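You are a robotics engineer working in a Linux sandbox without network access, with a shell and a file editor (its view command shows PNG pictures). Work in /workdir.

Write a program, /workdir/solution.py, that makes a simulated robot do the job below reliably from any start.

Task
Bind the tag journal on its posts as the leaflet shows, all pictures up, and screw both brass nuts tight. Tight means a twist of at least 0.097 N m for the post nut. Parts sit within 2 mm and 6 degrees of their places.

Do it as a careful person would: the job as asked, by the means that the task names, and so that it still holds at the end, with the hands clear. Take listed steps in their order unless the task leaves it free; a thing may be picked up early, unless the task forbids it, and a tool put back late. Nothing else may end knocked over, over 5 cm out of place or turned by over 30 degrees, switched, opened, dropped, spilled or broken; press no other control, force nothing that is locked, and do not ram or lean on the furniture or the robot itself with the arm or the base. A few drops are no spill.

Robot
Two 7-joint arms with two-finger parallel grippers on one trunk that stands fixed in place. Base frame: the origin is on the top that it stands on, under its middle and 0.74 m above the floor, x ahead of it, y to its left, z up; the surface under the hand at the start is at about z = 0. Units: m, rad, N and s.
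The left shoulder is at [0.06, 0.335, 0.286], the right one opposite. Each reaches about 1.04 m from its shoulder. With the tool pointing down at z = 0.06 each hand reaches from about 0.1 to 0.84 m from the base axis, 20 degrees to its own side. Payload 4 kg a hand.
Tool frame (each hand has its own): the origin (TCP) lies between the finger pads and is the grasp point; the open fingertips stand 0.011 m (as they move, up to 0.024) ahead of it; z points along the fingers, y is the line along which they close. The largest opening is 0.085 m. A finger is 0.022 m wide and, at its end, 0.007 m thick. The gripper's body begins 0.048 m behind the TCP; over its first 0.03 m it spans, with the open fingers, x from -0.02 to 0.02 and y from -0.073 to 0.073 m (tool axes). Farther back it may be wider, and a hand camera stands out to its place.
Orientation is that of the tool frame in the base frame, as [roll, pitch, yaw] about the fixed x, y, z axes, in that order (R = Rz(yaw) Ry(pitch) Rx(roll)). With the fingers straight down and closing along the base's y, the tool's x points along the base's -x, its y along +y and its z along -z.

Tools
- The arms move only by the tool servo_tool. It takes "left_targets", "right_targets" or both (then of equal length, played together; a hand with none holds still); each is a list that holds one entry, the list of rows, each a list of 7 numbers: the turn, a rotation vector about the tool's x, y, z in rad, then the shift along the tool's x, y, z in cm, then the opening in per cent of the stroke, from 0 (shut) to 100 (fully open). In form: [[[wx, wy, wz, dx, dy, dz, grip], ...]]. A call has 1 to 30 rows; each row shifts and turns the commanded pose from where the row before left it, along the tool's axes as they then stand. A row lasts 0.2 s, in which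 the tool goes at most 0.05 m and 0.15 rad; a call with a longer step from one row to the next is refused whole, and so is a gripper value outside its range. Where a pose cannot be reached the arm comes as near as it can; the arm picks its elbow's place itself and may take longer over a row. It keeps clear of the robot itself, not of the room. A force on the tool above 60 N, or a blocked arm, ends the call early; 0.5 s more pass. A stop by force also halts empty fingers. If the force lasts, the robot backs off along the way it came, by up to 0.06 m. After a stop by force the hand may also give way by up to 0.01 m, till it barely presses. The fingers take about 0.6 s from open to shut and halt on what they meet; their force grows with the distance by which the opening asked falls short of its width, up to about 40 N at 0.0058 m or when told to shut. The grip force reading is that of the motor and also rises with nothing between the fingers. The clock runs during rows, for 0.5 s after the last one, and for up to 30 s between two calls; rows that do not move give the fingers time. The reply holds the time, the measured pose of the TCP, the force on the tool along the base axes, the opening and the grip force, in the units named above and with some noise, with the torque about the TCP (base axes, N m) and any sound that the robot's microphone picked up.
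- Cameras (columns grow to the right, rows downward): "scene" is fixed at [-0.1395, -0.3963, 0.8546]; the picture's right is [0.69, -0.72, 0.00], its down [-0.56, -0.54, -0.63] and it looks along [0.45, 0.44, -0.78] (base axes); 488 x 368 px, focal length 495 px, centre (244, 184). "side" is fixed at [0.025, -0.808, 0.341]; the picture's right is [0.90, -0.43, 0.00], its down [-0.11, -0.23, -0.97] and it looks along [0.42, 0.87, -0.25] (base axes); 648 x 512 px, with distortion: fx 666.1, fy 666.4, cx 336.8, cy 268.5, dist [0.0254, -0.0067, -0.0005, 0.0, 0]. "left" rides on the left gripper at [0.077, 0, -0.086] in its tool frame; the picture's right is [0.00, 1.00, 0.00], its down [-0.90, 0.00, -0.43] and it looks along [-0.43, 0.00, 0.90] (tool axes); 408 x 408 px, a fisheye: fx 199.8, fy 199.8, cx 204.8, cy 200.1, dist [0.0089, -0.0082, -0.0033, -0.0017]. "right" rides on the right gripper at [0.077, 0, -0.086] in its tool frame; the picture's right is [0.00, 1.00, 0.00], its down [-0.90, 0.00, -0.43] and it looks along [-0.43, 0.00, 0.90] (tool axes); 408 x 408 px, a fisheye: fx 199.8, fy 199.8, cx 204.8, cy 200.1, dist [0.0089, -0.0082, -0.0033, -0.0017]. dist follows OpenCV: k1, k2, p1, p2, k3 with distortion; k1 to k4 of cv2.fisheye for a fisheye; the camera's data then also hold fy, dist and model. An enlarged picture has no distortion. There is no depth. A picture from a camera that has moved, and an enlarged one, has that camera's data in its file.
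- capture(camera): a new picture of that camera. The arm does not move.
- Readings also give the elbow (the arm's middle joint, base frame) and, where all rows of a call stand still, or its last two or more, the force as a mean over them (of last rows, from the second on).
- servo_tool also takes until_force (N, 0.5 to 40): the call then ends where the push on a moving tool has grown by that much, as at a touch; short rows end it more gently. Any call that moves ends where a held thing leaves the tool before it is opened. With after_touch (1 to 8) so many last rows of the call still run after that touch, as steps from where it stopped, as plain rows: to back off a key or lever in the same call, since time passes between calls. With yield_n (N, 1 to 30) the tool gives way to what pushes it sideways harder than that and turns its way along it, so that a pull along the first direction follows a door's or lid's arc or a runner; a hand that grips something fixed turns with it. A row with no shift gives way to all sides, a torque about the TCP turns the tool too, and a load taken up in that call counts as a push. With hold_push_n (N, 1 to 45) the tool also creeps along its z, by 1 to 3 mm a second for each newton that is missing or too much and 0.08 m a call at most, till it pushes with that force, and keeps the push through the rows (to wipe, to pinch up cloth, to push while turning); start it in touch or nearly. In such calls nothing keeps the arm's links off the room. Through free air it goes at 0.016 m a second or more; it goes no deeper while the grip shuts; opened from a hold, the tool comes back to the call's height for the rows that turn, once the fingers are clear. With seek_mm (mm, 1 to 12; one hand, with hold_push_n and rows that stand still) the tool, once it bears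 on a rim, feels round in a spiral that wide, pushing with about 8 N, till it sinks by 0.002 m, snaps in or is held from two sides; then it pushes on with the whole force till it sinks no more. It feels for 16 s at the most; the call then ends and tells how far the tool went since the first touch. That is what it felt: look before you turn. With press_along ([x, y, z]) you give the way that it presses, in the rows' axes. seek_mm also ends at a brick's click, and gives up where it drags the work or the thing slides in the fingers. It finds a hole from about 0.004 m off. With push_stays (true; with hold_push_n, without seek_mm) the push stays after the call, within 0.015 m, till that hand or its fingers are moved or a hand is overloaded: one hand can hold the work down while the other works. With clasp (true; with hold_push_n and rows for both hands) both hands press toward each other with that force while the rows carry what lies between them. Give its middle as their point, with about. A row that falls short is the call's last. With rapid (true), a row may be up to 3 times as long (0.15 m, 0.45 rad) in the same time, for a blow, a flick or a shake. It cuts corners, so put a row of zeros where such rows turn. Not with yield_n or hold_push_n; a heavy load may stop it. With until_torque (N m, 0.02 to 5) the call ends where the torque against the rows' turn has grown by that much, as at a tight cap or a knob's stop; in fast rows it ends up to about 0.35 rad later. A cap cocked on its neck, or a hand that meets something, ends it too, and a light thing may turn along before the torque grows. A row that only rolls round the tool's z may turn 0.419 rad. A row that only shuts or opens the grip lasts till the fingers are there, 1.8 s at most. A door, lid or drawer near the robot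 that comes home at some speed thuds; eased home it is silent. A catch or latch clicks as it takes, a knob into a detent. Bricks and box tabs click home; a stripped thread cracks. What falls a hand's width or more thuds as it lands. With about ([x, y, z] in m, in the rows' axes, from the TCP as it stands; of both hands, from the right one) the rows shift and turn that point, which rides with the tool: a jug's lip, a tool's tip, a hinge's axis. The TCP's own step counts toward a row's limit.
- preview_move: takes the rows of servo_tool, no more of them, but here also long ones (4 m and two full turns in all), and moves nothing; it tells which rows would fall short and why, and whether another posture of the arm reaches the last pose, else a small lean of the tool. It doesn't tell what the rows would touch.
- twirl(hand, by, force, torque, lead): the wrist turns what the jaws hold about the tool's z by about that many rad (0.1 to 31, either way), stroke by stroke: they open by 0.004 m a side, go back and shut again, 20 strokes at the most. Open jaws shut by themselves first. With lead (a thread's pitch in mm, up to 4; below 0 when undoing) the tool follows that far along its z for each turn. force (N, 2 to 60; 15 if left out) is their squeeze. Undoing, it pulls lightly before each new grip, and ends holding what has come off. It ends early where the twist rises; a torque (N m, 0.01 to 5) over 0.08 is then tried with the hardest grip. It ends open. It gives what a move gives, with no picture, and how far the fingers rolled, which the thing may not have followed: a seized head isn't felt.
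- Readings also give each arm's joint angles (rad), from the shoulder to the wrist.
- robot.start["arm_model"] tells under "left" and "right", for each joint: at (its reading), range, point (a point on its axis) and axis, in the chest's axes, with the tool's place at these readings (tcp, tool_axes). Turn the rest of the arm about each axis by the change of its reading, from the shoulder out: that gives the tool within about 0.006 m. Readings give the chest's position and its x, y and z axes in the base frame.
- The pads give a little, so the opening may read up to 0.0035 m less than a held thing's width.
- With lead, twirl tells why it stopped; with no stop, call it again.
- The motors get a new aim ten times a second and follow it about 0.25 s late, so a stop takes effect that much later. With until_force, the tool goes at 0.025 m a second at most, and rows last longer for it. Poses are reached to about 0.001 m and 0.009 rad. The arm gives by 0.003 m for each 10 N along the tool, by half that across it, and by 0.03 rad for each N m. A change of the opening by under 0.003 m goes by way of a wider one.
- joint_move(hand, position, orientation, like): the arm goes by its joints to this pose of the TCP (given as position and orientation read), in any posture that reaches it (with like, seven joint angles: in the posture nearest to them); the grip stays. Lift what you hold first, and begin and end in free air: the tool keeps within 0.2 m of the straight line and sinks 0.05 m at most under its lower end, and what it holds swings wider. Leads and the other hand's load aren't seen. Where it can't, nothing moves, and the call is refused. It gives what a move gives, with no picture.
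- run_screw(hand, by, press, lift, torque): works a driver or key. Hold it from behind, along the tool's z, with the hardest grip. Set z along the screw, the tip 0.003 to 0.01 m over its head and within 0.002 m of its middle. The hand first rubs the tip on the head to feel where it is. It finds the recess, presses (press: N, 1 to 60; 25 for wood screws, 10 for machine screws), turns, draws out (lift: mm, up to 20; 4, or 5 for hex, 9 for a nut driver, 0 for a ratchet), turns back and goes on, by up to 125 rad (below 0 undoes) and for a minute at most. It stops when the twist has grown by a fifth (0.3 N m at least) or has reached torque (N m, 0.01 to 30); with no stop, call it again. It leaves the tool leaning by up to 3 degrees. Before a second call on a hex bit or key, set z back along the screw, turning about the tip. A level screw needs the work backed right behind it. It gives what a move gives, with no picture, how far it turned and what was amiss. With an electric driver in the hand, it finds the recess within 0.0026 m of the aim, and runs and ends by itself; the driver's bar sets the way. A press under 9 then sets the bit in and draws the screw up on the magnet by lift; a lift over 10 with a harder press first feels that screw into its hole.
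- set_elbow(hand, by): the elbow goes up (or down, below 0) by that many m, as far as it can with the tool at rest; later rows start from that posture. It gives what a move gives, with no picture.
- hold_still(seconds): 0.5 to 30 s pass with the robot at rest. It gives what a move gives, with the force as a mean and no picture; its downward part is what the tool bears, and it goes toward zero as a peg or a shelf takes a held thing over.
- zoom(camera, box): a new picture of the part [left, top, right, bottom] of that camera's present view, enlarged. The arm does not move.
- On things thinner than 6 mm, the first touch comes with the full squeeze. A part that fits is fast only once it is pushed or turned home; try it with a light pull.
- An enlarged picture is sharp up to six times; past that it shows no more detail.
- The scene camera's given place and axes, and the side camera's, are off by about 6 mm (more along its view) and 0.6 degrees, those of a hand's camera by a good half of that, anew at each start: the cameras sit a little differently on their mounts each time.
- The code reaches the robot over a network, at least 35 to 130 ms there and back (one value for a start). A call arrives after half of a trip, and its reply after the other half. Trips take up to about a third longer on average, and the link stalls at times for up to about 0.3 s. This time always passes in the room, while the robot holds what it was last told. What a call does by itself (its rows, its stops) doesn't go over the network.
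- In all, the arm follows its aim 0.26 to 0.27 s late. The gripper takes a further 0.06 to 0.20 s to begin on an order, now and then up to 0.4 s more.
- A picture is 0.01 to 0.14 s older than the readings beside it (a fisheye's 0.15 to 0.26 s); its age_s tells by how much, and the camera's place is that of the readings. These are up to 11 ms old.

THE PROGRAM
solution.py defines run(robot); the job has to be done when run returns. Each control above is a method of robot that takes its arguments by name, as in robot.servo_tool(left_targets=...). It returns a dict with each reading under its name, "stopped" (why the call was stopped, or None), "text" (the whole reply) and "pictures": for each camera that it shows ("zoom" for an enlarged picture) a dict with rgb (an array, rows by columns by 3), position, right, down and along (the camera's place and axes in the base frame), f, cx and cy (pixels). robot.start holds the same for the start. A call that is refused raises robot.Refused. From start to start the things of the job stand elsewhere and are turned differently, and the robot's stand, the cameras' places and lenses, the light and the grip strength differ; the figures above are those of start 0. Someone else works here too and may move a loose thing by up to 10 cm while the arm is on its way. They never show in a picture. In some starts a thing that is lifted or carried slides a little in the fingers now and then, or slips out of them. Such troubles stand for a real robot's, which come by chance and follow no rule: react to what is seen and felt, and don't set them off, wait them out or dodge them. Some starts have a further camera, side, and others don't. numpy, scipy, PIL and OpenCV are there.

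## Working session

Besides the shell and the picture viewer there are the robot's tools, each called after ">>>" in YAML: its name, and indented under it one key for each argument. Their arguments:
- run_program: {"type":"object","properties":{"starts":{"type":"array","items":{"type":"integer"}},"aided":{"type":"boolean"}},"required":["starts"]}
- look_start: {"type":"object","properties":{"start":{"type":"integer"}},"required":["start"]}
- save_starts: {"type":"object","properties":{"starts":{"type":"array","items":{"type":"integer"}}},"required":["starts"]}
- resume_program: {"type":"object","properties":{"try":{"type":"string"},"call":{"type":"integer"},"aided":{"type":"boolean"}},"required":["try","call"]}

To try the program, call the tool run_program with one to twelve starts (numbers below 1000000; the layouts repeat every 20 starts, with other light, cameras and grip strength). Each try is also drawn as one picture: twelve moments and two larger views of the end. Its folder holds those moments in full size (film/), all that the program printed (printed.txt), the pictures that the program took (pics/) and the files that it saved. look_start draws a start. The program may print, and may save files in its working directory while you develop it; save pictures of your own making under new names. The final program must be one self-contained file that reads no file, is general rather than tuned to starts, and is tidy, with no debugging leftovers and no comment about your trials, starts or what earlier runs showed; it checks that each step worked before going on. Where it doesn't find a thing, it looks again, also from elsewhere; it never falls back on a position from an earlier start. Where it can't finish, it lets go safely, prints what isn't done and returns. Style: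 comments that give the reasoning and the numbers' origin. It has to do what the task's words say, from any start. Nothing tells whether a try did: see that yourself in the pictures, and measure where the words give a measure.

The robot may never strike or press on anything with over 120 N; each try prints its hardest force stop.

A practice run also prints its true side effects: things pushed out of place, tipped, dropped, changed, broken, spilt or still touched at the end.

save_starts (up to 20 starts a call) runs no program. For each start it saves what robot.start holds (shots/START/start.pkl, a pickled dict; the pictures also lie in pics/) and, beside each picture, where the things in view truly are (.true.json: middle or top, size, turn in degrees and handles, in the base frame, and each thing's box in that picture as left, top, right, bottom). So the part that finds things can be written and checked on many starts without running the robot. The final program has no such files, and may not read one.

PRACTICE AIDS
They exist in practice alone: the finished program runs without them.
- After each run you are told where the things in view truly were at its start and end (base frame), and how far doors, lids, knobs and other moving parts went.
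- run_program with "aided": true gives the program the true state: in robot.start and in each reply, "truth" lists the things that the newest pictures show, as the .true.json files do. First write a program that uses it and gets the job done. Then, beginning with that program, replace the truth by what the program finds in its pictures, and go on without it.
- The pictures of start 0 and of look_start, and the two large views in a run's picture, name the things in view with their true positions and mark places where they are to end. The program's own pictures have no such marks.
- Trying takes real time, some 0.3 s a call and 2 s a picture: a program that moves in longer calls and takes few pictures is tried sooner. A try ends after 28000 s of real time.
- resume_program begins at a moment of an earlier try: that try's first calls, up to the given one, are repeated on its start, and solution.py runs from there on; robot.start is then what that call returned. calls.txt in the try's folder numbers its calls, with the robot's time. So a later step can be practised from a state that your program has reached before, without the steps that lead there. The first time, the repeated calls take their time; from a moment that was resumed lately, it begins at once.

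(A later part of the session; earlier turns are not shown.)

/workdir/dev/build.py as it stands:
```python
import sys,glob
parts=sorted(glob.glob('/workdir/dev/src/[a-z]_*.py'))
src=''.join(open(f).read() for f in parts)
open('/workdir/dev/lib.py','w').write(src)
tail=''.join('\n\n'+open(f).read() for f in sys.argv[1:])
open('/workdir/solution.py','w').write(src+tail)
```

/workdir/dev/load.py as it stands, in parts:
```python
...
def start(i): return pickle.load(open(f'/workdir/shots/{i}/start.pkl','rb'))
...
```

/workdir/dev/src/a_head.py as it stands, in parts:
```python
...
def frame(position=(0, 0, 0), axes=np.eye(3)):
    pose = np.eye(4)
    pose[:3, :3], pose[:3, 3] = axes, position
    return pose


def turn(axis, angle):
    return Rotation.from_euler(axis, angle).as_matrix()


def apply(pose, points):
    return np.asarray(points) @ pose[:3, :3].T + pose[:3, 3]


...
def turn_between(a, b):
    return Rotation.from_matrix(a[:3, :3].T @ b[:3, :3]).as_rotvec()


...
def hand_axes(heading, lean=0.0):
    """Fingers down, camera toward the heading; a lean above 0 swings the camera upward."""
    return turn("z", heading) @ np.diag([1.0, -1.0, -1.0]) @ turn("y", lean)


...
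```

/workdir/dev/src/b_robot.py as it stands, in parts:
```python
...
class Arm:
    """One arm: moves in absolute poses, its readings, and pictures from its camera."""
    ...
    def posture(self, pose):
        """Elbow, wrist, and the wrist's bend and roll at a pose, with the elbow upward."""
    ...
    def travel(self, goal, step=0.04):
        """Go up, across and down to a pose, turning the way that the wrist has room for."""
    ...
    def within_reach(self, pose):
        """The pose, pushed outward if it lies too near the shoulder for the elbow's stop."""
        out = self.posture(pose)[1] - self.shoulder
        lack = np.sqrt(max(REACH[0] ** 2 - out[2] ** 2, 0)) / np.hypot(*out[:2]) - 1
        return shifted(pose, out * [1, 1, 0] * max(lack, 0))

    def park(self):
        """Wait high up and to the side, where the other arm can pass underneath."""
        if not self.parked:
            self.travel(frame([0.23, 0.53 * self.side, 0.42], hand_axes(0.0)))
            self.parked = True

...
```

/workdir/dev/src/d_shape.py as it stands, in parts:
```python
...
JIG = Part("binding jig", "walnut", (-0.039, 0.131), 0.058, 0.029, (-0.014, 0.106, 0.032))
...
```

```bash
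cd /workdir/dev; cat src/c_view.py; cat src/d_shape.py
```

```text
# ------------------------------------------------------------------------------ pictures

# Colours as log(red / green), log(blue / green) and log(green), each less the table's:
# so taken they hardly change with the light or the camera. Medians over sample pictures.
COLOURS = {
    "table": (0.0, 0.0, -0.15), "mat": (-0.03, 0.07, -0.45), "board": (0.16, -0.30, -0.2),
    "paper": (0.05, -0.13, 0.0), "walnut": (0.19, -0.10, -0.85), "black": (0.03, 0.0, -1.35),
    "pink": (0.32, 0.05, -0.3), "yellow": (0.12, -0.56, -0.25), "blue": (-0.21, 0.18, -0.35),
    "orange": (0.42, -0.48, -0.45), "green": (-0.30, -0.14, -0.75),
    "leather": (0.60, -0.52, -1.0)}
COLOUR_SPREAD = np.array([0.06, 0.07, 0.25])    # shadows change the last one most


def to_pixels(lens, points):
    """Project points given in the camera's axes; pixel (0, 0) is centred on (0, 0)."""
    x, y, z = np.moveaxis(points, -1, 0)
    if lens.get("model") == "fisheye":
        radius = np.hypot(x, y) + 1e-12
        angle = np.arctan2(radius, z)
        scale = angle * np.polyval([*lens["dist"][::-1], 1], angle ** 2) / radius
    else:
        scale = 1 / np.maximum(z, 1e-6)
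    return np.stack([x * scale * lens["f"] + lens["cx"] - 0.5,
                     y * scale * lens.get("fy", lens["f"]) + lens["cy"] - 0.5], axis=-1)


def sample(image, pixels):
    pixels = pixels.astype(np.float32)
    rows = pixels.reshape(-1, pixels.shape[-2], 2)
    values = cv2.remap(image, rows, None, cv2.INTER_LINEAR, borderMode=cv2.BORDER_REPLICATE)
    return values.reshape(pixels.shape[:-1] + image.shape[2:])


def log_colour(rgb):
    red, green, blue = np.moveaxis(np.log(rgb + 1), -1, 0)
    return np.stack([red - green, blue - green, green], axis=-1)


def grid(x_range, y_range, z, cell):
    x, y = np.meshgrid(np.arange(*x_range, cell), np.arange(*y_range, cell))
    return np.stack([x, y, np.full_like(x, z)], axis=-1)


class View:
    """A picture from a hand camera, with the place it was taken from."""

    def __init__(self, picture, arm):
        self.lens, self.arm = picture, arm
        self.rgb = picture["rgb"].astype(np.float32)
        axes = np.column_stack([picture["right"], picture["down"], picture["along"]])
        self.given = frame(picture["position"], Rotation.from_matrix(axes).as_matrix())
        self.tool = self.given @ inverse(CAMERA)
        self.gap = getattr(arm, "gap", STROKE)
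        self.shares = None

    @property
    def camera(self):
        return nudged(self.given, self.arm.mount)

    def project(self, points):
        return to_pixels(self.lens, apply(inverse(self.camera), points))

    def pixel_size(self, point):
        return float(np.linalg.norm(point - self.given[:3, 3]) / self.lens["f"])

    def shows(self, points):
        """Which points are in the picture and not behind the hand's own body or fingers."""
        pixels = self.project(points)
        seen = ((pixels > 2) & (pixels < np.array(self.rgb.shape[1::-1]) - 3)).all(axis=-1)
        sight = apply(inverse(self.camera), points)
        seen &= sight[..., 2] > 0.53 * np.linalg.norm(sight, axis=-1)    # the lens's circle
        eye = apply(inverse(self.tool), self.camera[:3, 3])
        rays = apply(inverse(self.tool), points) - eye + 1e-9
        inner, tip = self.gap / 2 - 0.7 * MM, finger_length(self.gap) + MM
        blocks = [((-0.04, -0.08, -0.2), (0.021, 0.08, -0.047))]
        for side in (1, -1):
            blocks.append(((-0.012, side * inner, -0.06), (0.012, side * (inner + 0.012), tip)))
            blocks.append(((-0.02, side * (inner + 0.006), -0.06), (0.02, side * 0.08, tip - 0.036)))
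        for low, high in blocks:
            a, b = (low - eye) / rays, (high - eye) / rays
            enter, leave = np.minimum(a, b).max(axis=-1), np.maximum(a, b).min(axis=-1)
            seen &= (enter > leave) | (enter > 1) | (leave < 0)
        return seen

    def colours(self):
        return log_colour(cv2.GaussianBlur(self.rgb, (0, 0), 0.7)) - self.arm.white

    def share(self, name):
        """For each pixel, how surely it has this colour and none of the others (0 to 1)."""
        if self.shares is None:
            offsets = self.colours()[:, :, None] - np.array(list(COLOURS.values()))
            weights = (1 + ((offsets / COLOUR_SPREAD) ** 2).sum(axis=-1) / 4) ** -4
            self.shares = (weights / weights.sum(axis=-1, keepdims=True)).astype(np.float32)
        return np.ascontiguousarray(self.shares[..., list(COLOURS).index(name)])


def table_colour(view):
    """Most of what a camera sees from above is the grey table: the commonest light tint."""
    points = grid((0.1, 0.6), (-0.6, 0.6), 0.0, 0.005)
    rgb = sample(view.rgb, view.project(points))[view.shows(points)]
    colours = log_colour(rgb[rgb.max(axis=1) < 250])
    colours = colours[colours[:, 2] > np.median(colours[:, 2]) - 0.2]
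    grey = colours[colours[:, 1] > np.percentile(colours[:, 1], 80) - 0.1]
    return np.r_[np.median(grey[:, :2], axis=0), np.percentile(grey[:, 2], 70)]


# ----------------------------------------------------------------- shapes and their poses

POST_SPACING, POST_HEIGHT = 0.037, 0.040
HOLE_RADIUS = 0.00305


@dataclass(frozen=True)
class Part:
    """A flat part, as measured in close-ups. Its origin is on its top face, midway between
    the holes; x runs from there to the free end, y from hole to hole."""
    name: str
    colour: str
    length: tuple           # from and to, along x
    half_width: float
    thickness: float
    picture: tuple = None   # a light patch in the colour: x from and to, half its width
    line: tuple = None      # a printed frame: x from and to, half its width, 1 if it is dark

    @property
    def is_strip(self):
        return self.picture is None

    @property
    def middle(self):
        return np.array([sum(self.length) / 2, 0.0, 0.0])

    def corners(self, margin):
        return np.array([[x, y, z] for x in (self.length[0] - margin, self.length[1] + margin)
                         for y in (-self.half_width - margin, self.half_width + margin)
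                         for z in (0, -self.thickness)])


def page(colour):
    return Part(colour + " page block", colour, (-0.007, 0.099), 0.027, 0.004,
                (0.065, 0.089, 0.014), (0.0101, 0.0951, 0.0236, 1))


SPACER = Part("spacer strip", "black", (-0.007, 0.007), 0.027, 0.003)
LEATHER = Part("leather strip", "leather", (-0.007, 0.007), 0.027, 0.003)
FRONT_COVER = Part("front cover", "green", (-0.011, 0.103), 0.029, 0.003,
                   (0.036, 0.074, 0.012), (0.0131, 0.0972, 0.0242, -1))
# The jig shows as a walnut plate round the back cover; both share the parts' origin.
JIG = Part("binding jig", "walnut", (-0.039, 0.131), 0.058, 0.029, (-0.014, 0.106, 0.032))
ENDPAPER = (-0.007, 0.099, 0.025)
BACK_COVER_TOP = 0.029
# Steps 2 to 11 of the leaflet; step 1, the back cover, lies ready in the jig.
STEPS = [page("pink"), SPACER, page("yellow"), SPACER, page("blue"), SPACER, page("orange"),
         SPACER, FRONT_COVER, LEATHER]


def sides(x_from, x_to, half_width, inset, spacing):
    """Points along a rectangle short of its corners, each followed by its outward normal."""
    xs = np.linspace(x_from + inset, x_to - inset, int((x_to - x_from) / spacing))
    ys = np.linspace(inset - half_width, half_width - inset, int(2 * half_width / spacing))
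    return np.array([[x, s * half_width, 0, 0, s, 0] for s in (-1, 1) for x in xs]
                    + [[x, y, 0, s, 0, 0] for x, s in ((x_from, -1), (x_to, 1)) for y in ys])


def circle(radius, count):
    angles = np.arange(count) * 2 * np.pi / count
    out = np.column_stack([np.cos(angles), np.sin(angles), np.zeros(count)])
    return np.hstack([radius * out, out])


def colour_template(part, margin, spacing):
    """Points just inside (weight above 0) and just outside (below 0) the part's colour."""
    outline = sides(*part.length, part.half_width, margin, spacing)
    inside = outline[:, :3] - margin * outline[:, 3:]
    outside = outline[:, :3] + margin * outline[:, 3:]
    if part.picture:
        x_from, x_to, half = part.picture
        outside = np.vstack([outside, grid((x_from + margin, x_to - margin / 2),
                                           (margin - half, half - margin / 2), 0.0,
                                           (x_to - x_from) / 6).reshape(-1, 3)])
    weights = np.r_[np.full(len(inside), 1 / len(inside)), np.full(len(outside), -1 / len(outside))]
    return np.vstack([inside, outside]), weights


def spot(view, part, height):
    """Where in a wide picture the part may lie flat at this height: (score, pose), best first."""
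    cell = 0.002
    places = grid((-0.05, 0.75), (-0.75, 0.85), height, cell)
    share = sample(view.share(part.colour), view.project(places)) * view.shows(places)
    points, weights = colour_template(part, 3.5 * MM, cell)
    size = int(np.linalg.norm(points - part.middle, axis=1).max() / cell) + 1
    yaws = np.arange(0, np.pi if part.is_strip else 2 * np.pi, np.pi / 24)
    best, best_yaw = np.zeros_like(share), np.zeros_like(share)
    for yaw in yaws:
        kernel = np.zeros((2 * size + 1, 2 * size + 1), np.float32)
        cells = np.round((points - part.middle) @ turn("z", yaw).T / cell).astype(int) + size
        np.add.at(kernel, (cells[:, 1], cells[:, 0]), weights)
        score = cv2.filter2D(share, -1, kernel)
        best_yaw[score > best] = yaw
        best = np.maximum(best, score)
    found = []
    while best.max() > 0.3 and len(found) < 12:
        row, column = np.unravel_index(best.argmax(), best.shape)
        pose = frame(places[row, column], turn("z", best_yaw[row, column])) @ frame(-part.middle)
        found.append((float(best.max()), pose))
        cv2.circle(best, (int(column), int(row)), size, 0, -1)
    return found


def match_colour(view, part, guess, spread):
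    """The pose near a guess at which the part's outline best parts its colour from the rest.
    Poses are drawn at random, each round about the best of the round before."""
    points, weights = colour_template(part, 2 * MM, 3 * MM if part.is_strip else 5 * MM)
    share = cv2.GaussianBlur(view.share(part.colour), (0, 0),
                             max(MM / view.pixel_size(guess[:3, 3]), 0.5))
    random = np.random.default_rng(0)
    mean, scatter = np.zeros(6), np.diag(np.square(spread))
    for _ in range(7):
        seen = view.shows(apply(nudged(guess, mean), points))
        if seen.mean() < 0.3:
            return guess, 0.0
        tried = random.multivariate_normal(mean, scatter, 800)
        turns = Rotation.from_rotvec(tried[:, 3:]).as_matrix()
        placed = apply(guess, points[seen] @ turns.transpose(0, 2, 1) + tried[:, None, :3])
        scores = sample(share, view.project(placed)) @ weights[seen] / seen.mean()
        best = tried[np.argsort(0.01 * ((tried / spread) ** 2).sum(axis=1) - scores)[:50]]
        mean, scatter = best.mean(axis=0), 1.5 * np.cov(best.T)
    return nudged(guess, mean), float(scores.max())


def contours(part, eye):
    """The part's edges as seen from eye (in its frame): rows of a point, the normal that
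    leaves the part's colour, and a kind (0 a step, 1 a dark line, -1 a light line)."""
    outline = sides(*part.length, part.half_width, 2.5 * MM, (1.2 if part.is_strip else 3) * MM)
    holes = np.vstack([circle(HOLE_RADIUS, 24) * [1, 1, 1, -1, -1, -1] + [0, y, 0, 0, 0, 0]
                       for y in (-POST_SPACING / 2, POST_SPACING / 2)])
    outline_wall, hole_wall = (((eye - rim[:, :3]) * rim[:, 3:]).sum(axis=1) > 0
                               for rim in (outline, holes))
    if part.is_strip:
        # A strip's walls are as dark as its top, so where one shows its foot is the edge;
        # in a hole only that much of the foot counts as the near rim leaves in sight.
        outline[outline_wall, 2] = holes[hole_wall, 2] = -part.thickness
        sight = (eye - holes[:, :3]) / eye[2] * part.thickness * np.where(hole_wall, 1, -1)[:, None]
        through = np.linalg.norm((sight - HOLE_RADIUS * holes[:, 3:])[:, :2], axis=1) < HOLE_RADIUS
        steps = np.vstack([outline, holes[through]])
        return np.column_stack([steps, np.zeros(len(steps))])
    steps = np.vstack([outline[~outline_wall], holes])
    line = sides(*part.line[:3], 5 * MM, 3 * MM)
    return np.vstack([np.column_stack([steps, np.zeros(len(steps))]),
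                      np.column_stack([line, np.full(len(line), part.line[3])])])


def find_edges(view, pose, model, reach):
    """Search across each contour point in sight, this far, for the edge in the picture.
    Gives the points in sight, the pixels found, the normals there, and which were found."""
    model = model[view.shows(apply(pose, model[:, :3]))]
    points, kinds = model[:, :3], model[:, 6:]
    if len(points) < 12:
        raise Trouble("too little of the thing is in sight")
    at = view.project(apply(pose, points))
    along = view.project(apply(pose, points + 1e-4 * np.cross(UP, model[:, 3:6]))) - at
    along /= np.linalg.norm(along, axis=1, keepdims=True)
    across = along[:, ::-1] * [1, -1]
    outward = view.project(apply(pose, points + 1e-4 * model[:, 3:6])) - at
    across *= np.sign((across * outward).sum(axis=1, keepdims=True))
    pixel = view.pixel_size(apply(pose, points.mean(axis=0)))
    span = max(reach / pixel, 1.5)
    steps = np.arange(-span - 5, span + 5, 0.25)
    lines = at[:, None] + steps[:, None] * across[:, None]
    profiles = sum(sample(view.rgb, lines + k * along[:, None]) for k in (-1, 0, 1)) / 3
    # A step is where the colour leaves the part's own fastest.
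    own = np.median(sample(view.rgb, view.project(apply(pose, points - 1.5 * MM * model[:, 3:6]))),
                    axis=0)
    leaving = gaussian_filter1d(np.linalg.norm(profiles - own, axis=2), 4, order=1) * 4
    ridge = gaussian_filter1d(profiles.mean(axis=2), 6, order=2, truncate=6) * 32
    response = np.where(kinds == 0, leaving, ridge * kinds)
    peaks = (response >= np.roll(response, 1, axis=1)) & (response > np.roll(response, -1, axis=1))
    merit = response * peaks * (abs(steps) <= span) * np.exp(-(steps / span) ** 2)
    best = np.clip(merit.argmax(axis=1), 1, len(steps) - 2)
    before, top, after = (response[np.arange(len(at)), best + k] for k in (-1, 0, 1))
    offset = steps[best] + np.clip((before - after) / (before - 2 * top + after - 1e-9), -1, 1) / 8
    return points, at + offset[:, None] * across, across, merit.max(axis=1) > 0.8


def edge_errors(view, pose, edges):
    points, pixels, across, found = edges
    return ((view.project(apply(pose, points)) - pixels) * across).sum(axis=1)[found]


def fit_edges(view, part, guess, prior, spread):
    """Refine a pose on the part's edges; also gives the share of them that lie as they should."""
    pose = guess
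    pixel = view.pixel_size(guess[:3, 3])
    for reach in (2.5 * MM, 1.5 * MM, 0.8 * MM, 0.5 * MM):
        edges = find_edges(view, pose, contours(part, apply(inverse(pose), view.camera[:3, 3])), reach)

        def errors(change):
            trial = nudged(pose, change)
            drift = np.r_[apply(inverse(prior), trial[:3, 3]), turn_between(prior, trial)]
            return np.r_[edge_errors(view, trial, edges), drift / spread]

        change = least_squares(errors, np.zeros(6), loss="cauchy", x_scale=MM,
                               f_scale=max(reach / pixel / 4, 0.5), max_nfev=25).x
        pose = nudged(pose, change)
    close = abs(edge_errors(view, pose, edges)) < max(0.25 * MM / pixel, 0.7)
    return pose, close.sum() / len(edges[0])


def locate(view, part, guess, spread):
    """The part's pose near a guess (spread: how far off each of its six freedoms may be)
    and the share of its edges that confirm it."""
    spread = np.array(spread)
    rough, score = match_colour(view, part, guess, spread)
    if score < 0.2:
        return guess, 0.0
    try:
        return fit_edges(view, part, rough, guess, spread)
    except Trouble:
        return guess, 0.0


def calibrate(arm, views, guess):
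    """Fit the camera's mount and the level back cover's pose together, on the sharp border
    of the endpaper as seen from several sides. Returns the share of edges that agree."""
    border = sides(*ENDPAPER, 2 * MM, 2 * MM)
    model = np.column_stack([border, np.zeros(len(border))])
    # The mount is stated to be off by some 3 mm and 0.006 rad, an arm's heights by under 1 mm.
    expected = np.array([3 * MM] * 3 + [0.006] * 3 + [1, 1, 0.5 * MM, 1, 0.5])

    def cover(values):
        return nudged(guess, np.r_[values[6:9], 0, 0, values[9]])

    def errors(values, edges):
        arm.mount = values[:6]
        # Blur lets the light paper look a little larger: values[10], in pixels.
        return np.concatenate([edge_errors(view, cover(values), found) + values[10]
                               for view, found in zip(views, edges)] + [values / expected / 2])

    values, edges = np.r_[arm.mount, np.zeros(5)], []
    for view in views:
        # The first search for edges needs each picture's own rough pose of the paper.
        paper = Part("endpaper", "paper", ENDPAPER[:2], ENDPAPER[2], 0.0, (0, 0, 0))
        rough, _ = match_paper(view, guess)
        edges.append(find_edges(view, rough, model, 2.5 * MM))
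    for reach, scale in ((1.5 * MM, 2.0), (0.8 * MM, 0.7), (0.6 * MM, 0.4), (0.6 * MM, 0.4)):
        values = least_squares(errors, values, args=(edges,), loss="cauchy", f_scale=scale,
                               x_scale=np.minimum(expected, 0.01)).x
        arm.mount = values[:6]
        edges = [find_edges(view, cover(values), model, reach) for view in views]
    arm.jig = cover(values)
    return float((abs(errors(values, edges)) < 0.7).sum() / sum(len(e[0]) for e in edges))


def match_paper(view, guess):
    return match_colour(view, JIG, guess, np.array([6 * MM, 6 * MM, 4 * MM, 0.005, 0.005, 0.06]))
```

View /workdir/start0/pics/000_scene.png

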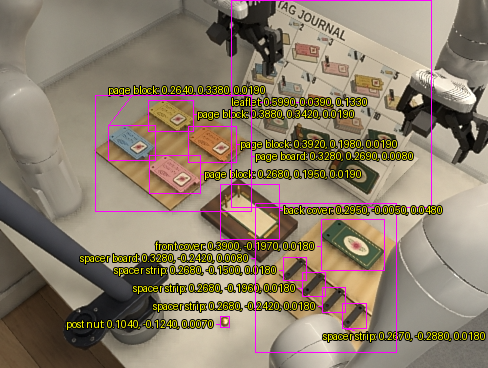

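```bash
cd /workdir; ls runs; ls runs/007_start0 runs/007_start15; cat runs/007_start0/printed.txt; cat runs/007_start0/calls.txt; cat runs/007_start15/printed.txt; cat runs/007_start15/calls.txt | cut -c1-400; cat dev/mont.py dev/load.py
```

```text
002_start10
003_start0
004_start0
005_start0
006_start0
007_start0
007_start10
007_start14
007_start15
007_start3
007_start7
runs/007_start0:
calls.txt
film
film.png
pics
printed.txt
solution.py

runs/007_start15:
calls.txt
film
film.png
pics
printed.txt
solution.py
left 0.044 (np.float64(1.2862223127788965), np.float64(-0.07703573346888704)) [0.26940248 0.31905638 0.29930222]
right 0.55 (np.float64(1.2602444568417481), np.float64(0.6671408919283911)) [ 0.26969852 -0.1697171   0.29958816]
Traceback (most recent call last):
  File "solution.py", line 641, in run
    arm.travel(pose); print(arm.name, arm.reaches(pose), arm.roll, arm.posture(arm.pose)[2:], (arm.pose - pose)[:3, 3] * 1e3)
    ~~~~~~~~~~^^^^^^
  File "solution.py", line 228, in travel
    self.arrive([pose for a, b in zip(corners, corners[1:]) if not np.allclose(a, b)
    ~~~~~~~~~~~^^^^^^^^^^^^^^^^^^^^^^^^^^^^^^^^^^^^^^^^^^^^^^^^^^^^^^^^^^^^^^^^^^^^^
  File "solution.py", line 210, in arrive
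    raise Trouble(f"the {self.name} arm fell short of its goal")
<run_path>.Trouble: the left arm fell short of its goal
1 6.2 s servo_tool
2 6.2 s capture
3 12.6 s servo_tool
4 12.6 s capture
5 15.4 s servo_tool
6 18.3 s servo_tool
7 19.3 s servo_tool
8 20.3 s servo_tool
9 21.2 s servo_tool
left 0.834 (np.float64(1.2860313338553857), np.float64(-0.06618774097536068)) [0.26964841 0.32036978 0.29972249]
right 0.648 (np.float64(1.2540846143943667), np.float64(0.6644334084999606)) [ 0.26990631 -0.17114422  0.29949507]
Traceback (most recent call last):
  File "solution.py", line 636, in run
    other.park()
    ~~~~~~~~~~^^
  File "solution.py", line 244, in park
    self.travel(frame([0.23, 0.53 * self.side, 0.42], hand_axes(0.0)))
    ~~~~~~~~~~~^^^^^^^^^^^^^^^^^^^^^^^^^^^^^^^^^^^^^^^^^^^^^^^^^^^^^^^
  File "solution.py", line 228, in travel
    self.arrive([pose for a, b in zip(corners, corners[1:]) if not np.allclose(a, b)
    ~~~~~~~~~~~^^^^^^^^^^^^^^^^^^^^^^^^^^^^^^^^^^^^^^^^^^^^^^^^^^^^^^^^^^^^^^^^^^^^^
  File "solution.py", line 210, in arrive
    raise Trouble(f"the {self.name} arm fell short of its goal")
<run_path>.Trouble: the right arm fell short of its goal
1 6.2 s servo_tool
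2 6.3 s capture
3 12.5 s servo_tool
4 12.6 s capture
5 15.5 s servo_tool
6 16.5 s servo_tool
7 17.5 s servo_tool
8 18.5 s servo_tool
import sys,pickle,cv2,numpy as np
def mont(ims,names=None,cols=4,size=480,out='/workdir/dev/v1.png',rgb=True):
    o=[]
    for i,im in enumerate(ims):
        im=np.ascontiguousarray(im[:,:,::-1] if rgb else im)
        s=size/max(im.shape[:2]); im=cv2.resize(im,None,fx=s,fy=s,interpolation=cv2.INTER_CUBIC if s>1 else cv2.INTER_AREA)
        c=np.zeros((size,size,3),np.uint8); c[:im.shape[0],:im.shape[1]]=im[:size,:size]
        if names: cv2.putText(c,str(names[i]),(3,15),0,.5,(0,0,255),1)
        o.append(c)
    while len(o)%cols: o.append(o[0]*0)
    cv2.imwrite(out,np.vstack([np.hstack(o[r:r+cols]) for r in range(0,len(o),cols)]))
if __name__=='__main__':
    d=sys.argv[1]; names=sys.argv[3:]
    mont([list(pickle.load(open(f'{d}/{n}.pkl','rb'))['pictures'].values())[0]['rgb'] for n in names],names,out=sys.argv[2])
import pickle, json, glob, numpy as np, cv2
def start(i): return pickle.load(open(f'/workdir/shots/{i}/start.pkl','rb'))
def truth(i):
    out={}
    for f in glob.glob(f'/workdir/shots/{i}/pics/*.true.json'):
        for t in json.load(open(f))['things']:
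            out[(t['name'],tuple(t['centre']))]=t
    return list(out.values())
```

```bash
cd /workdir/dev; cat > t_dbg.py <<'EOF'
import pickle
_follow = Arm.follow
def follow(self, path, rest=1, **o):
    r = _follow(self, path, rest, **o)
    print(self.name, len(path), r, 'err mm', np.round((self.pose - path[-1])[:3, 3] * 1e3, 2), 'rot', np.round(turn_between(path[-1], self.pose), 4), self.last[self.name + '_joint angles'], self.last[self.name + '_elbow'], np.round(self.posture(self.pose)[0], 3))
    print('    ', self.last['text'][:160].replace('\n', ' '))
    return r
Arm.follow = follow
_read = Arm.read
def read(self, reply):
    self.last = reply
    return _read(self, reply)
Arm.read = read
def run(robot):
    arms = [Arm(robot, n) for n in ('left', 'right')]
    J = [t for t in robot.start['truth'] if t['name'] == 'back cover'][0]['centre']
    jig = frame([J[0], J[1] + 0.046, 0.029], turn('z', -np.pi / 2))
    for arm, y in zip(arms, (0.32, -0.17)):
        arm.travel(frame([0.27, y, 0.30], hand_axes(0.0)))
    for arm, other in (arms, arms[::-1]):
        try:
            other.park()
        except Trouble as e: print(e)
        side = -arm.side * np.pi / 2
        for heading, lean in ((0, 0), (side / 2, 0.3), (side, -0.25), (side, 0)):
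            axes = hand_axes(heading, lean)
            pose = arm.within_reach(frame(apply(jig, JIG.middle) - axes @ [0.03, 0, 0.10], axes))
            try:
                arm.travel(pose)
            except Trouble as e: print(e)
EOF
python3 build.py t_dbg.py
```

```text
(no output)
```

>>> run_program:
  starts: [0,15]
  aided: true

```text
start 0: the program ran to its end; ended at 48 s after 18 calls; force stops 0; side effects: none; picture: runs/008_start0/film.png
truly, at the start (base frame, m): page block middle [0.268, 0.195, 0.019], turned -89.0 degrees; spacer strip middle [0.268, -0.15, 0.018], turned -90.0 degrees; page block middle [0.388, 0.342, 0.019], turned -89.0 degrees; spacer strip middle [0.268, -0.196, 0.018], turned -90.0 degrees; page block middle [0.264, 0.338, 0.019], turned -89.0 degrees; spacer strip middle [0.268, -0.242, 0.018], turned -90.0 degrees; page block middle [0.392, 0.198, 0.019], turned -89.0 degrees; spacer strip middle [0.267, -0.288, 0.018], turned -90.0 degrees; front cover middle [0.39, -0.197, 0.018], turned -90.0 degrees; leather strip middle [0.267, -0.334, 0.018], turned -90.0 degrees; post nut middle [0.104, -0.124, 0.007], turned -103.0 degrees; post nut middle [0.211, -0.244, 0.015], turned 148.0 degrees; leaflet middle [0.599, 0.039, 0.133], turned -91.0 degrees; spacer board middle [0.328, -0.242, 0.008], turned -90.0 degrees; back cover middle [0.295, -0.005, 0.048], turned -90.0 degrees; page board middle [0.328, 0.269, 0.008], turned -89.0 degrees
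truly, at the end (base frame, m): page block middle [0.268, 0.195, 0.019], turned -89.0 degrees; spacer strip middle [0.268, -0.15, 0.018], turned -90.0 degrees; page block middle [0.388, 0.342, 0.019], turned -89.0 degrees; spacer strip middle [0.268, -0.196, 0.018], turned -90.0 degrees; page block middle [0.264, 0.338, 0.019], turned -89.0 degrees; spacer strip middle [0.268, -0.242, 0.018], turned -90.0 degrees; page block middle [0.392, 0.198, 0.019], turned -89.0 degrees; spacer strip middle [0.267, -0.288, 0.018], turned -90.0 degrees; front cover middle [0.39, -0.197, 0.018], turned -90.0 degrees; leather strip middle [0.267, -0.334, 0.018], turned -90.0 degrees; post nut middle [0.104, -0.124, 0.007], turned -103.0 degrees; post nut middle [0.211, -0.244, 0.015], turned 148.0 degrees; back cover middle [0.295, -0.005, 0.048], turned -90.0 degrees; binding jig middle [0.295, -0.005, 0.014], turned -90.0 degrees; spacer board middle [0.328, -0.242, 0.008], turned -90.0 degrees; leaflet middle [0.599, 0.039, 0.133], turned -91.0 degrees
0.0385, 0.1168] left_orientation: [3.14, -0.302, -0.782] left_force: [-0.4, 0.4, 0.5] left_mean force: [0.0, -0.07, 0.09] lef
the left arm fell short of its goal
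left 13 None err mm [ 0.7  -0.47 -0.01] rot [-0.004   0.     -0.0017] [0.478, 0.81, -0.969, 1.669, 0.716, 1.323, -0.098] [0.3302, 0.1994, 0.5775] [0.177 0.131 0.635]
     time: 30.2 left_position: [0.2952, -0.0009, 0.1339] left_orientation: [3.138, 0.25, -1.569] left_force: [-0.5, 0.7, 0.3] left_moment: [-0.03, -0.01, 0.04] left_
left 3 None err mm [ 0.2   0.46 -0.1 ] rot [0.0036 0.     0.0002] [0.202, 0.688, -1.075, 1.957, 0.75, 0.963, -0.08] [0.3178, 0.2858, 0.6139] [0.166 0.195 0.669]
     time: 31.6 left_position: [0.2947, 0.0257, 0.1295] left_orientation: [-3.138, 0.0, -1.571] left_force: [-0.3, -0.6, 0.2] left_moment: [-0.03, -0.01, 0.0] left_f
left 15 None err mm [0.8  1.06 0.9 ] rot [-0.0004 -0.005   0.004 ] [-1.094, -0.113, -0.19, 1.595, -0.017, 1.66, 0.908] [0.0336, 0.2869, 0.703] [0.026 0.296 0.704]
     time: 36.5 left_position: [0.2303, 0.5313, 0.4215] left_orientation: [-3.142, 0.005, -0.004] left_force: [-0.6, 0.6, 0.1] left_moment: [0.02, 0.02, -0.02] left_
right 16 None err mm [ 1.    0.08 -1.21] rot [-0.0016 -0.003   0.002 ] [0.565, 0.508, -0.602, 1.958, 0.393, 0.796, -1.393] [0.2311, -0.2294, 0.6549] [ 0.154 -0.185  0.668]
     time: 40.5 left_position: [0.2301, 0.5314, 0.4217] left_orientation: [-3.14, 0.005, -0.005] left_force: [-0.1, 1.2, -0.1] left_moment: [0.0, 0.0, 0.0] left_fing
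right 11 None err mm [ 0.76 -0.15 -0.68] rot [-0.0038 -0.001   0.0071] [0.585, 0.33, -0.548, 2.384, 0.972, 0.314, -1.216] [0.1747, -0.2621, 0.6879] [ 0.118 -0.234  0.69 ]
     time: 43.5 left_position: [0.2301, 0.5313, 0.4216] left_orientation: [-3.14, 0.005, -0.005] left_force: [-0.7, -0.5, -0.1] left_moment: [0.0, -0.04, -0.03] left
right 13 None err mm [ 0.6  -0.09 -0.33] rot [ 0.      0.001  -0.0021] [0.466, 0.787, -0.948, 1.703, 0.703, 1.293, -0.084] [0.3265, -0.2069, 0.5886] [ 0.176 -0.137  0.639]
     time: 46.9 left_position: [0.2301, 0.5314, 0.4216] left_orientation: [-3.14, 0.005, -0.005] left_force: [0.2, -1.3, 0.5] left_moment: [0.01, 0.01, 0.03] left_fi
right 3 None err mm [-0.3  -0.52  0.29] rot [-0.0026  0.004  -0.0022] [0.175, 0.677, -1.079, 1.981, 0.749, 0.946, -0.068] [0.3149, -0.2963, 0.6188] [ 0.164 -0.202  0.672]
     time: 48.3 left_position: [0.2302, 0.5313, 0.4216] left_orientation: [-3.14, 0.005, -0.005] left_force: [0.1, 0.0, -0.6] left_moment: [0.01, 0.03, -0.03] left_f

start 15: the program ran to its end; ended at 44 s after 14 calls; force stops 0; side effects: none; picture: runs/008_start15/film.png
truly, at the start (base frame, m): page block middle [0.274, 0.265, 0.019], turned -88.0 degrees; spacer strip middle [0.27, -0.068, 0.018], turned -90.0 degrees; page block middle [0.392, 0.414, 0.019], turned -88.0 degrees; spacer strip middle [0.27, -0.114, 0.018], turned -90.0 degrees; page block middle [0.269, 0.409, 0.019], turned -88.0 degrees; spacer strip middle [0.27, -0.16, 0.018], turned -90.0 degrees; page block middle [0.398, 0.27, 0.019], turned -88.0 degrees; spacer strip middle [0.27, -0.206, 0.018], turned -90.0 degrees; front cover middle [0.392, -0.115, 0.018], turned -90.0 degrees; leather strip middle [0.27, -0.252, 0.018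], turned -90.0 degrees; post nut middle [0.157, -0.345, 0.01], turned 176.0 degrees; post nut middle [0.449, -0.041, 0.015], turned -85.0 degrees; leaflet middle [0.592, 0.02, 0.133], turned -92.0 degrees; back cover middle [0.295, 0.095, 0.048], turned -90.0 degrees; spacer board middle [0.33, -0.16, 0.008], turned -90.0 degrees; binding jig middle [0.295, 0.095, 0.014], turned -90.0 degrees
truly, at the end (base frame, m): page block middle [0.274, 0.265, 0.019], turned -88.0 degrees; spacer strip middle [0.27, -0.068, 0.018], turned -90.0 degrees; page block middle [0.392, 0.414, 0.019], turned -88.0 degrees; spacer strip middle [0.27, -0.114, 0.018], turned -90.0 degrees; page block middle [0.269, 0.409, 0.019], turned -88.0 degrees; spacer strip middle [0.27, -0.16, 0.018], turned -90.0 degrees; page block middle [0.398, 0.27, 0.019], turned -88.0 degrees; spacer strip middle [0.27, -0.206, 0.018], turned -90.0 degrees; front cover middle [0.392, -0.115, 0.018], turned -90.0 degrees; leather strip middle [0.27, -0.252, 0.018], turned -90.0 degrees; post nut middle [0.157, -0.345, 0.01], turned 176.0 degrees; post nut middle [0.449, -0.041, 0.015], turned -85.0 degrees; back cover middle [0.295, 0.095, 0.048], turned -90.0 degrees; binding jig middle [0.295, 0.095, 0.014], turned -90.0 degrees; spacer board middle [0.33, -0.16, 0.008], turned -90.0 degrees; leaflet middle [0.592, 0.02, 0.133], turned -92.0 degrees
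me: 23.4 left_position: [0.2702, 0.1189, 0.1162] left_orientation: [-3.138, -0.3, -0.787] left_force: [0.0, -0.5, -0.2] left_moment: [-0.01, -0.03, -0.02] lef
left 13 None err mm [-0.65  0.64 -0.29] rot [-0.0055  0.002   0.0002] [-1.466, -0.805, -1.831, 1.955, -0.609, 1.141, 1.466] [0.0149, 0.0271, 0.5709] [0.169 0.191 0.666]
     time: 26.9 left_position: [0.2946, 0.1004, 0.1334] left_orientation: [3.136, 0.248, -1.571] left_force: [0.2, 0.9, -0.3] left_moment: [-0.02, 0.01, -0.01] left_
left 3 None err mm [0.45 0.07 0.22] rot [0.0016 0.     0.0002] [-1.578, -0.597, -1.85, 2.173, -0.74, 0.929, 1.742] [0.0481, 0.0883, 0.6304] [0.153 0.252 0.688]
     time: 28.3 left_position: [0.2957, 0.1255, 0.1296] left_orientation: [-3.14, 0.0, -1.571] left_force: [0.5, -1.0, -0.4] left_moment: [0.03, -0.02, 0.0] left_fin
left 14 None err mm [-1.55  1.07 -1.48] rot [ 0.0006  0.003  -0.    ] [-1.691, -0.141, -0.658, 1.597, -0.089, 1.656, 1.031] [0.0606, 0.2663, 0.7031] [0.024 0.293 0.703]
     time: 31.9 left_position: [0.2287, 0.5315, 0.4189] left_orientation: [-3.141, -0.003, 0.0] left_force: [-0.6, -0.3, 0.2] left_moment: [0.06, 0.0, 0.04] left_fin
right 18 None err mm [ 0.71 -1.04 -0.6 ] rot [-0.0036  0.002   0.002 ] [1.04, 0.585, -0.119, 1.684, 0.089, 0.88, -1.197] [0.1792, -0.1334, 0.6387] [ 0.16  -0.124  0.636]
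     time: 36.4 left_position: [0.2286, 0.5318, 0.419] left_orientation: [-3.141, -0.003, 0.0] left_force: [-1.0, 0.3, -0.1] left_moment: [0.03, -0.03, 0.03] left_fi
right 11 None err mm [-1.23 -0.38 -0.47] rot [ 0.0009  0.004  -0.0015] [1.093, 0.417, -0.124, 2.14, 0.518, 0.349, -0.88] [0.1396, -0.1817, 0.6723] [ 0.123 -0.176  0.671]
     time: 39.4 left_position: [0.2287, 0.5317, 0.4189] left_orientation: [3.14, -0.003, 0.0] left_force: [-0.3, -0.6, -0.6] left_moment: [0.02, 0.0, 0.01] left_fing
right 13 None err mm [-1.19 -0.52 -0.42] rot [ 0.0015 -0.003  -0.0002] [0.853, 0.801, -0.513, 1.377, 0.447, 1.319, 0.124] [0.2626, -0.1072, 0.5824] [ 0.181 -0.076  0.595]
     time: 42.9 left_position: [0.2286, 0.5318, 0.419] left_orientation: [-3.141, -0.003, 0.0] left_force: [-0.6, 0.3, -0.7] left_moment: [0.04, -0.02, 0.0] left_fin
right 3 None err mm [-0.39 -1.54 -0.6 ] rot [-0.0036  0.002  -0.0022] [0.654, 0.634, -0.583, 1.723, 0.426, 0.913, 0.159] [0.2598, -0.1865, 0.6277] [ 0.173 -0.142  0.643]
     time: 44.3 left_position: [0.2287, 0.5317, 0.4189] left_orientation: [3.14, -0.003, 0.0] left_force: [0.9, 1.3, 0.5] left_moment: [-0.01, -0.01, 0.02] left_fing
```

```bash
cd /workdir; grep -v '^     time' runs/008_start0/printed.txt | cut -c1-220; grep -v '^     time' runs/008_start15/printed.txt | cut -c1-220; grep '^     time' runs/008_start0/printed.txt | cut -c1-60 | head -30
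```

```text
left 27 None err mm [-0.3  -0.84 -0.9 ] rot [ 0.0006  0.004  -0.    ] [-0.236, -0.227, -0.211, 2.07, -0.051, 1.29, 0.045] [-0.0346, 0.3113, 0.6948] [-0.032  0.342  0.697]
right 27 None err mm [ 0.1   0.68 -0.41] rot [-0.0016 -0.005   0.003 ] [-0.14, -0.082, -0.712, 1.944, -0.058, 1.265, -0.555] [0.0218, -0.329, 0.7062] [ 0.037 -0.353  0.706]
right 10 None err mm [-0.    0.68  0.29] rot [-0.0004 -0.002   0.002 ] [-0.436, -0.14, 0.354, 1.62, 0.051, 1.656, 0.789] [0.0091, -0.3103, 0.7029] [ 0.024 -0.294  0.703]
left 10 None err mm [-1.2  -2.54 -0.6 ] rot [ 0.0016  0.     -0.    ] [0.583, 0.524, -0.621, 1.93, 0.412, 0.819, -1.428] [0.2345, 0.2191, 0.6501] [0.153 0.178 0.665]
left 1 None err mm [-1.3  -2.64 -0.6 ] rot [ 0.0016  0.     -0.    ] [0.583, 0.524, -0.62, 1.93, 0.412, 0.817, -1.428] [0.2345, 0.2191, 0.6501] [0.153 0.178 0.665]
left 1 None err mm [-1.2  -2.64 -0.6 ] rot [ 0.0016  0.     -0.    ] [0.583, 0.524, -0.62, 1.93, 0.412, 0.817, -1.428] [0.2345, 0.2191, 0.6501] [0.153 0.178 0.665]
left 1 None err mm [-1.2  -2.64 -0.6 ] rot [ 0.0016  0.     -0.    ] [0.583, 0.524, -0.62, 1.93, 0.412, 0.817, -1.428] [0.2345, 0.2191, 0.6501] [0.153 0.178 0.665]
the left arm fell short of its goal
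left 11 None err mm [1.66 2.09 0.53] rot [-0.0006  0.002  -0.0032] [0.592, 0.332, -0.555, 2.367, 0.944, 0.326, -1.194] [0.1733, 0.2589, 0.6866] [0.119 0.231 0.69 ]
left 1 None err mm [1.76 2.09 0.53] rot [-0.0006  0.002  -0.0032] [0.592, 0.333, -0.555, 2.365, 0.944, 0.326, -1.194] [0.1733, 0.2589, 0.6866] [0.119 0.231 0.69 ]
left 1 None err mm [1.86 2.09 0.53] rot [-0.0006  0.002  -0.0032] [0.592, 0.333, -0.555, 2.365, 0.944, 0.326, -1.194] [0.1733, 0.2589, 0.6866] [0.119 0.231 0.69 ]
left 1 None err mm [1.86 2.09 0.53] rot [-0.0006  0.002  -0.0032] [0.592, 0.333, -0.555, 2.365, 0.944, 0.326, -1.194] [0.1733, 0.2589, 0.6866] [0.119 0.231 0.69 ]
the left arm fell short of its goal
left 13 None err mm [ 0.7  -0.47 -0.01] rot [-0.004   0.     -0.0017] [0.478, 0.81, -0.969, 1.669, 0.716, 1.323, -0.098] [0.3302, 0.1994, 0.5775] [0.177 0.131 0.635]
left 3 None err mm [ 0.2   0.46 -0.1 ] rot [0.0036 0.     0.0002] [0.202, 0.688, -1.075, 1.957, 0.75, 0.963, -0.08] [0.3178, 0.2858, 0.6139] [0.166 0.195 0.669]
left 15 None err mm [0.8  1.06 0.9 ] rot [-0.0004 -0.005   0.004 ] [-1.094, -0.113, -0.19, 1.595, -0.017, 1.66, 0.908] [0.0336, 0.2869, 0.703] [0.026 0.296 0.704]
right 16 None err mm [ 1.    0.08 -1.21] rot [-0.0016 -0.003   0.002 ] [0.565, 0.508, -0.602, 1.958, 0.393, 0.796, -1.393] [0.2311, -0.2294, 0.6549] [ 0.154 -0.185  0.668]
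right 11 None err mm [ 0.76 -0.15 -0.68] rot [-0.0038 -0.001   0.0071] [0.585, 0.33, -0.548, 2.384, 0.972, 0.314, -1.216] [0.1747, -0.2621, 0.6879] [ 0.118 -0.234  0.69 ]
right 13 None err mm [ 0.6  -0.09 -0.33] rot [ 0.      0.001  -0.0021] [0.466, 0.787, -0.948, 1.703, 0.703, 1.293, -0.084] [0.3265, -0.2069, 0.5886] [ 0.176 -0.137  0.639]
right 3 None err mm [-0.3  -0.52  0.29] rot [-0.0026  0.004  -0.0022] [0.175, 0.677, -1.079, 1.981, 0.749, 0.946, -0.068] [0.3149, -0.2963, 0.6188] [ 0.164 -0.202  0.672]
left 27 None err mm [-0.35  0.37 -0.28] rot [-0.0004  0.002   0.003 ] [-1.576, -0.586, -0.867, 2.053, -0.438, 1.501, 0.834] [0.0529, 0.0953, 0.6322] [-0.032  0.341  0.697]
right 27 None err mm [ 0.41 -1.04 -0.  ] rot [0.0036 0.003  0.005 ] [0.649, -0.091, 0.005, 1.972, 0.0, 1.255, -0.649] [0.0323, -0.3571, 0.7049] [ 0.033 -0.356  0.706]
right 10 None err mm [-0.69 -2.34  1.2 ] rot [0.0006 0.002  0.002 ] [0.618, -0.396, 0.965, 1.63, 0.326, 1.735, 0.363] [-0.0632, -0.4267, 0.6758] [ 0.026 -0.295  0.704]
right 1 None err mm [-0.39 -1.94  1.1 ] rot [-0.0016  0.002   0.002 ] [0.616, -0.396, 0.962, 1.63, 0.328, 1.735, 0.361] [-0.0632, -0.4267, 0.6758] [ 0.025 -0.294  0.704]
left 8 None err mm [-0.35 -0.83 -2.58] rot [0.0006 0.     0.004 ] [-1.395, -1.108, -1.337, 2.175, -1.063, 1.489, 0.464] [-0.0165, -0.0402, 0.4666] [0.143 0.238 0.687]
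left 1 None err mm [-0.25 -0.63 -2.18] rot [-0.0016 -0.      0.004 ] [-1.395, -1.107, -1.337, 2.176, -1.063, 1.489, 0.466] [-0.0139, -0.0413, 0.4671] [0.142 0.238 0.687]
left 11 None err mm [-0.73 -0.2   0.15] rot [0.0031 0.     0.0015] [-1.356, -0.579, -1.639, 2.51, -1.288, 0.724, 1.485] [-0.0006, 0.1034, 0.6327] [0.117 0.275 0.699]
left 13 None err mm [-0.65  0.64 -0.29] rot [-0.0055  0.002   0.0002] [-1.466, -0.805, -1.831, 1.955, -0.609, 1.141, 1.466] [0.0149, 0.0271, 0.5709] [0.169 0.191 0.666]
left 3 None err mm [0.45 0.07 0.22] rot [0.0016 0.     0.0002] [-1.578, -0.597, -1.85, 2.173, -0.74, 0.929, 1.742] [0.0481, 0.0883, 0.6304] [0.153 0.252 0.688]
left 14 None err mm [-1.55  1.07 -1.48] rot [ 0.0006  0.003  -0.    ] [-1.691, -0.141, -0.658, 1.597, -0.089, 1.656, 1.031] [0.0606, 0.2663, 0.7031] [0.024 0.293 0.703]
right 18 None err mm [ 0.71 -1.04 -0.6 ] rot [-0.0036  0.002   0.002 ] [1.04, 0.585, -0.119, 1.684, 0.089, 0.88, -1.197] [0.1792, -0.1334, 0.6387] [ 0.16  -0.124  0.636]
right 11 None err mm [-1.23 -0.38 -0.47] rot [ 0.0009  0.004  -0.0015] [1.093, 0.417, -0.124, 2.14, 0.518, 0.349, -0.88] [0.1396, -0.1817, 0.6723] [ 0.123 -0.176  0.671]
right 13 None err mm [-1.19 -0.52 -0.42] rot [ 0.0015 -0.003  -0.0002] [0.853, 0.801, -0.513, 1.377, 0.447, 1.319, 0.124] [0.2626, -0.1072, 0.5824] [ 0.181 -0.076  0.595]
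right 3 None err mm [-0.39 -1.54 -0.6 ] rot [-0.0036  0.002  -0.0022] [0.654, 0.634, -0.583, 1.723, 0.426, 0.913, 0.159] [0.2598, -0.1865, 0.6277] [ 0.173 -0.142  0.643]
     time: 6.2 left_position: [0.2692, 0.3194, 0.2997] left_
     time: 12.4 left_position: [0.2693, 0.3193, 0.2997] left
     time: 15.2 left_position: [0.2694, 0.3192, 0.2998] left
     time: 17.9 left_position: [0.2633, -0.0073, 0.129] left
     time: 18.9 left_position: [0.2632, -0.0074, 0.129] left
     time: 19.9 left_position: [0.2633, -0.0074, 0.129] left
     time: 20.9 left_position: [0.2633, -0.0074, 0.129] left
     time: 23.9 left_position: [0.255, 0.0385, 0.1168] left_
     time: 24.8 left_position: [0.2551, 0.0385, 0.1168] left
     time: 25.8 left_position: [0.2552, 0.0385, 0.1168] left
     time: 26.8 left_position: [0.2552, 0.0385, 0.1168] left
     time: 30.2 left_position: [0.2952, -0.0009, 0.1339] lef
     time: 31.6 left_position: [0.2947, 0.0257, 0.1295] left
     time: 36.5 left_position: [0.2303, 0.5313, 0.4215] left
     time: 40.5 left_position: [0.2301, 0.5314, 0.4217] left
     time: 43.5 left_position: [0.2301, 0.5313, 0.4216] left
     time: 46.9 left_position: [0.2301, 0.5314, 0.4216] left
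     time: 48.3 left_position: [0.2302, 0.5313, 0.4216] left
```

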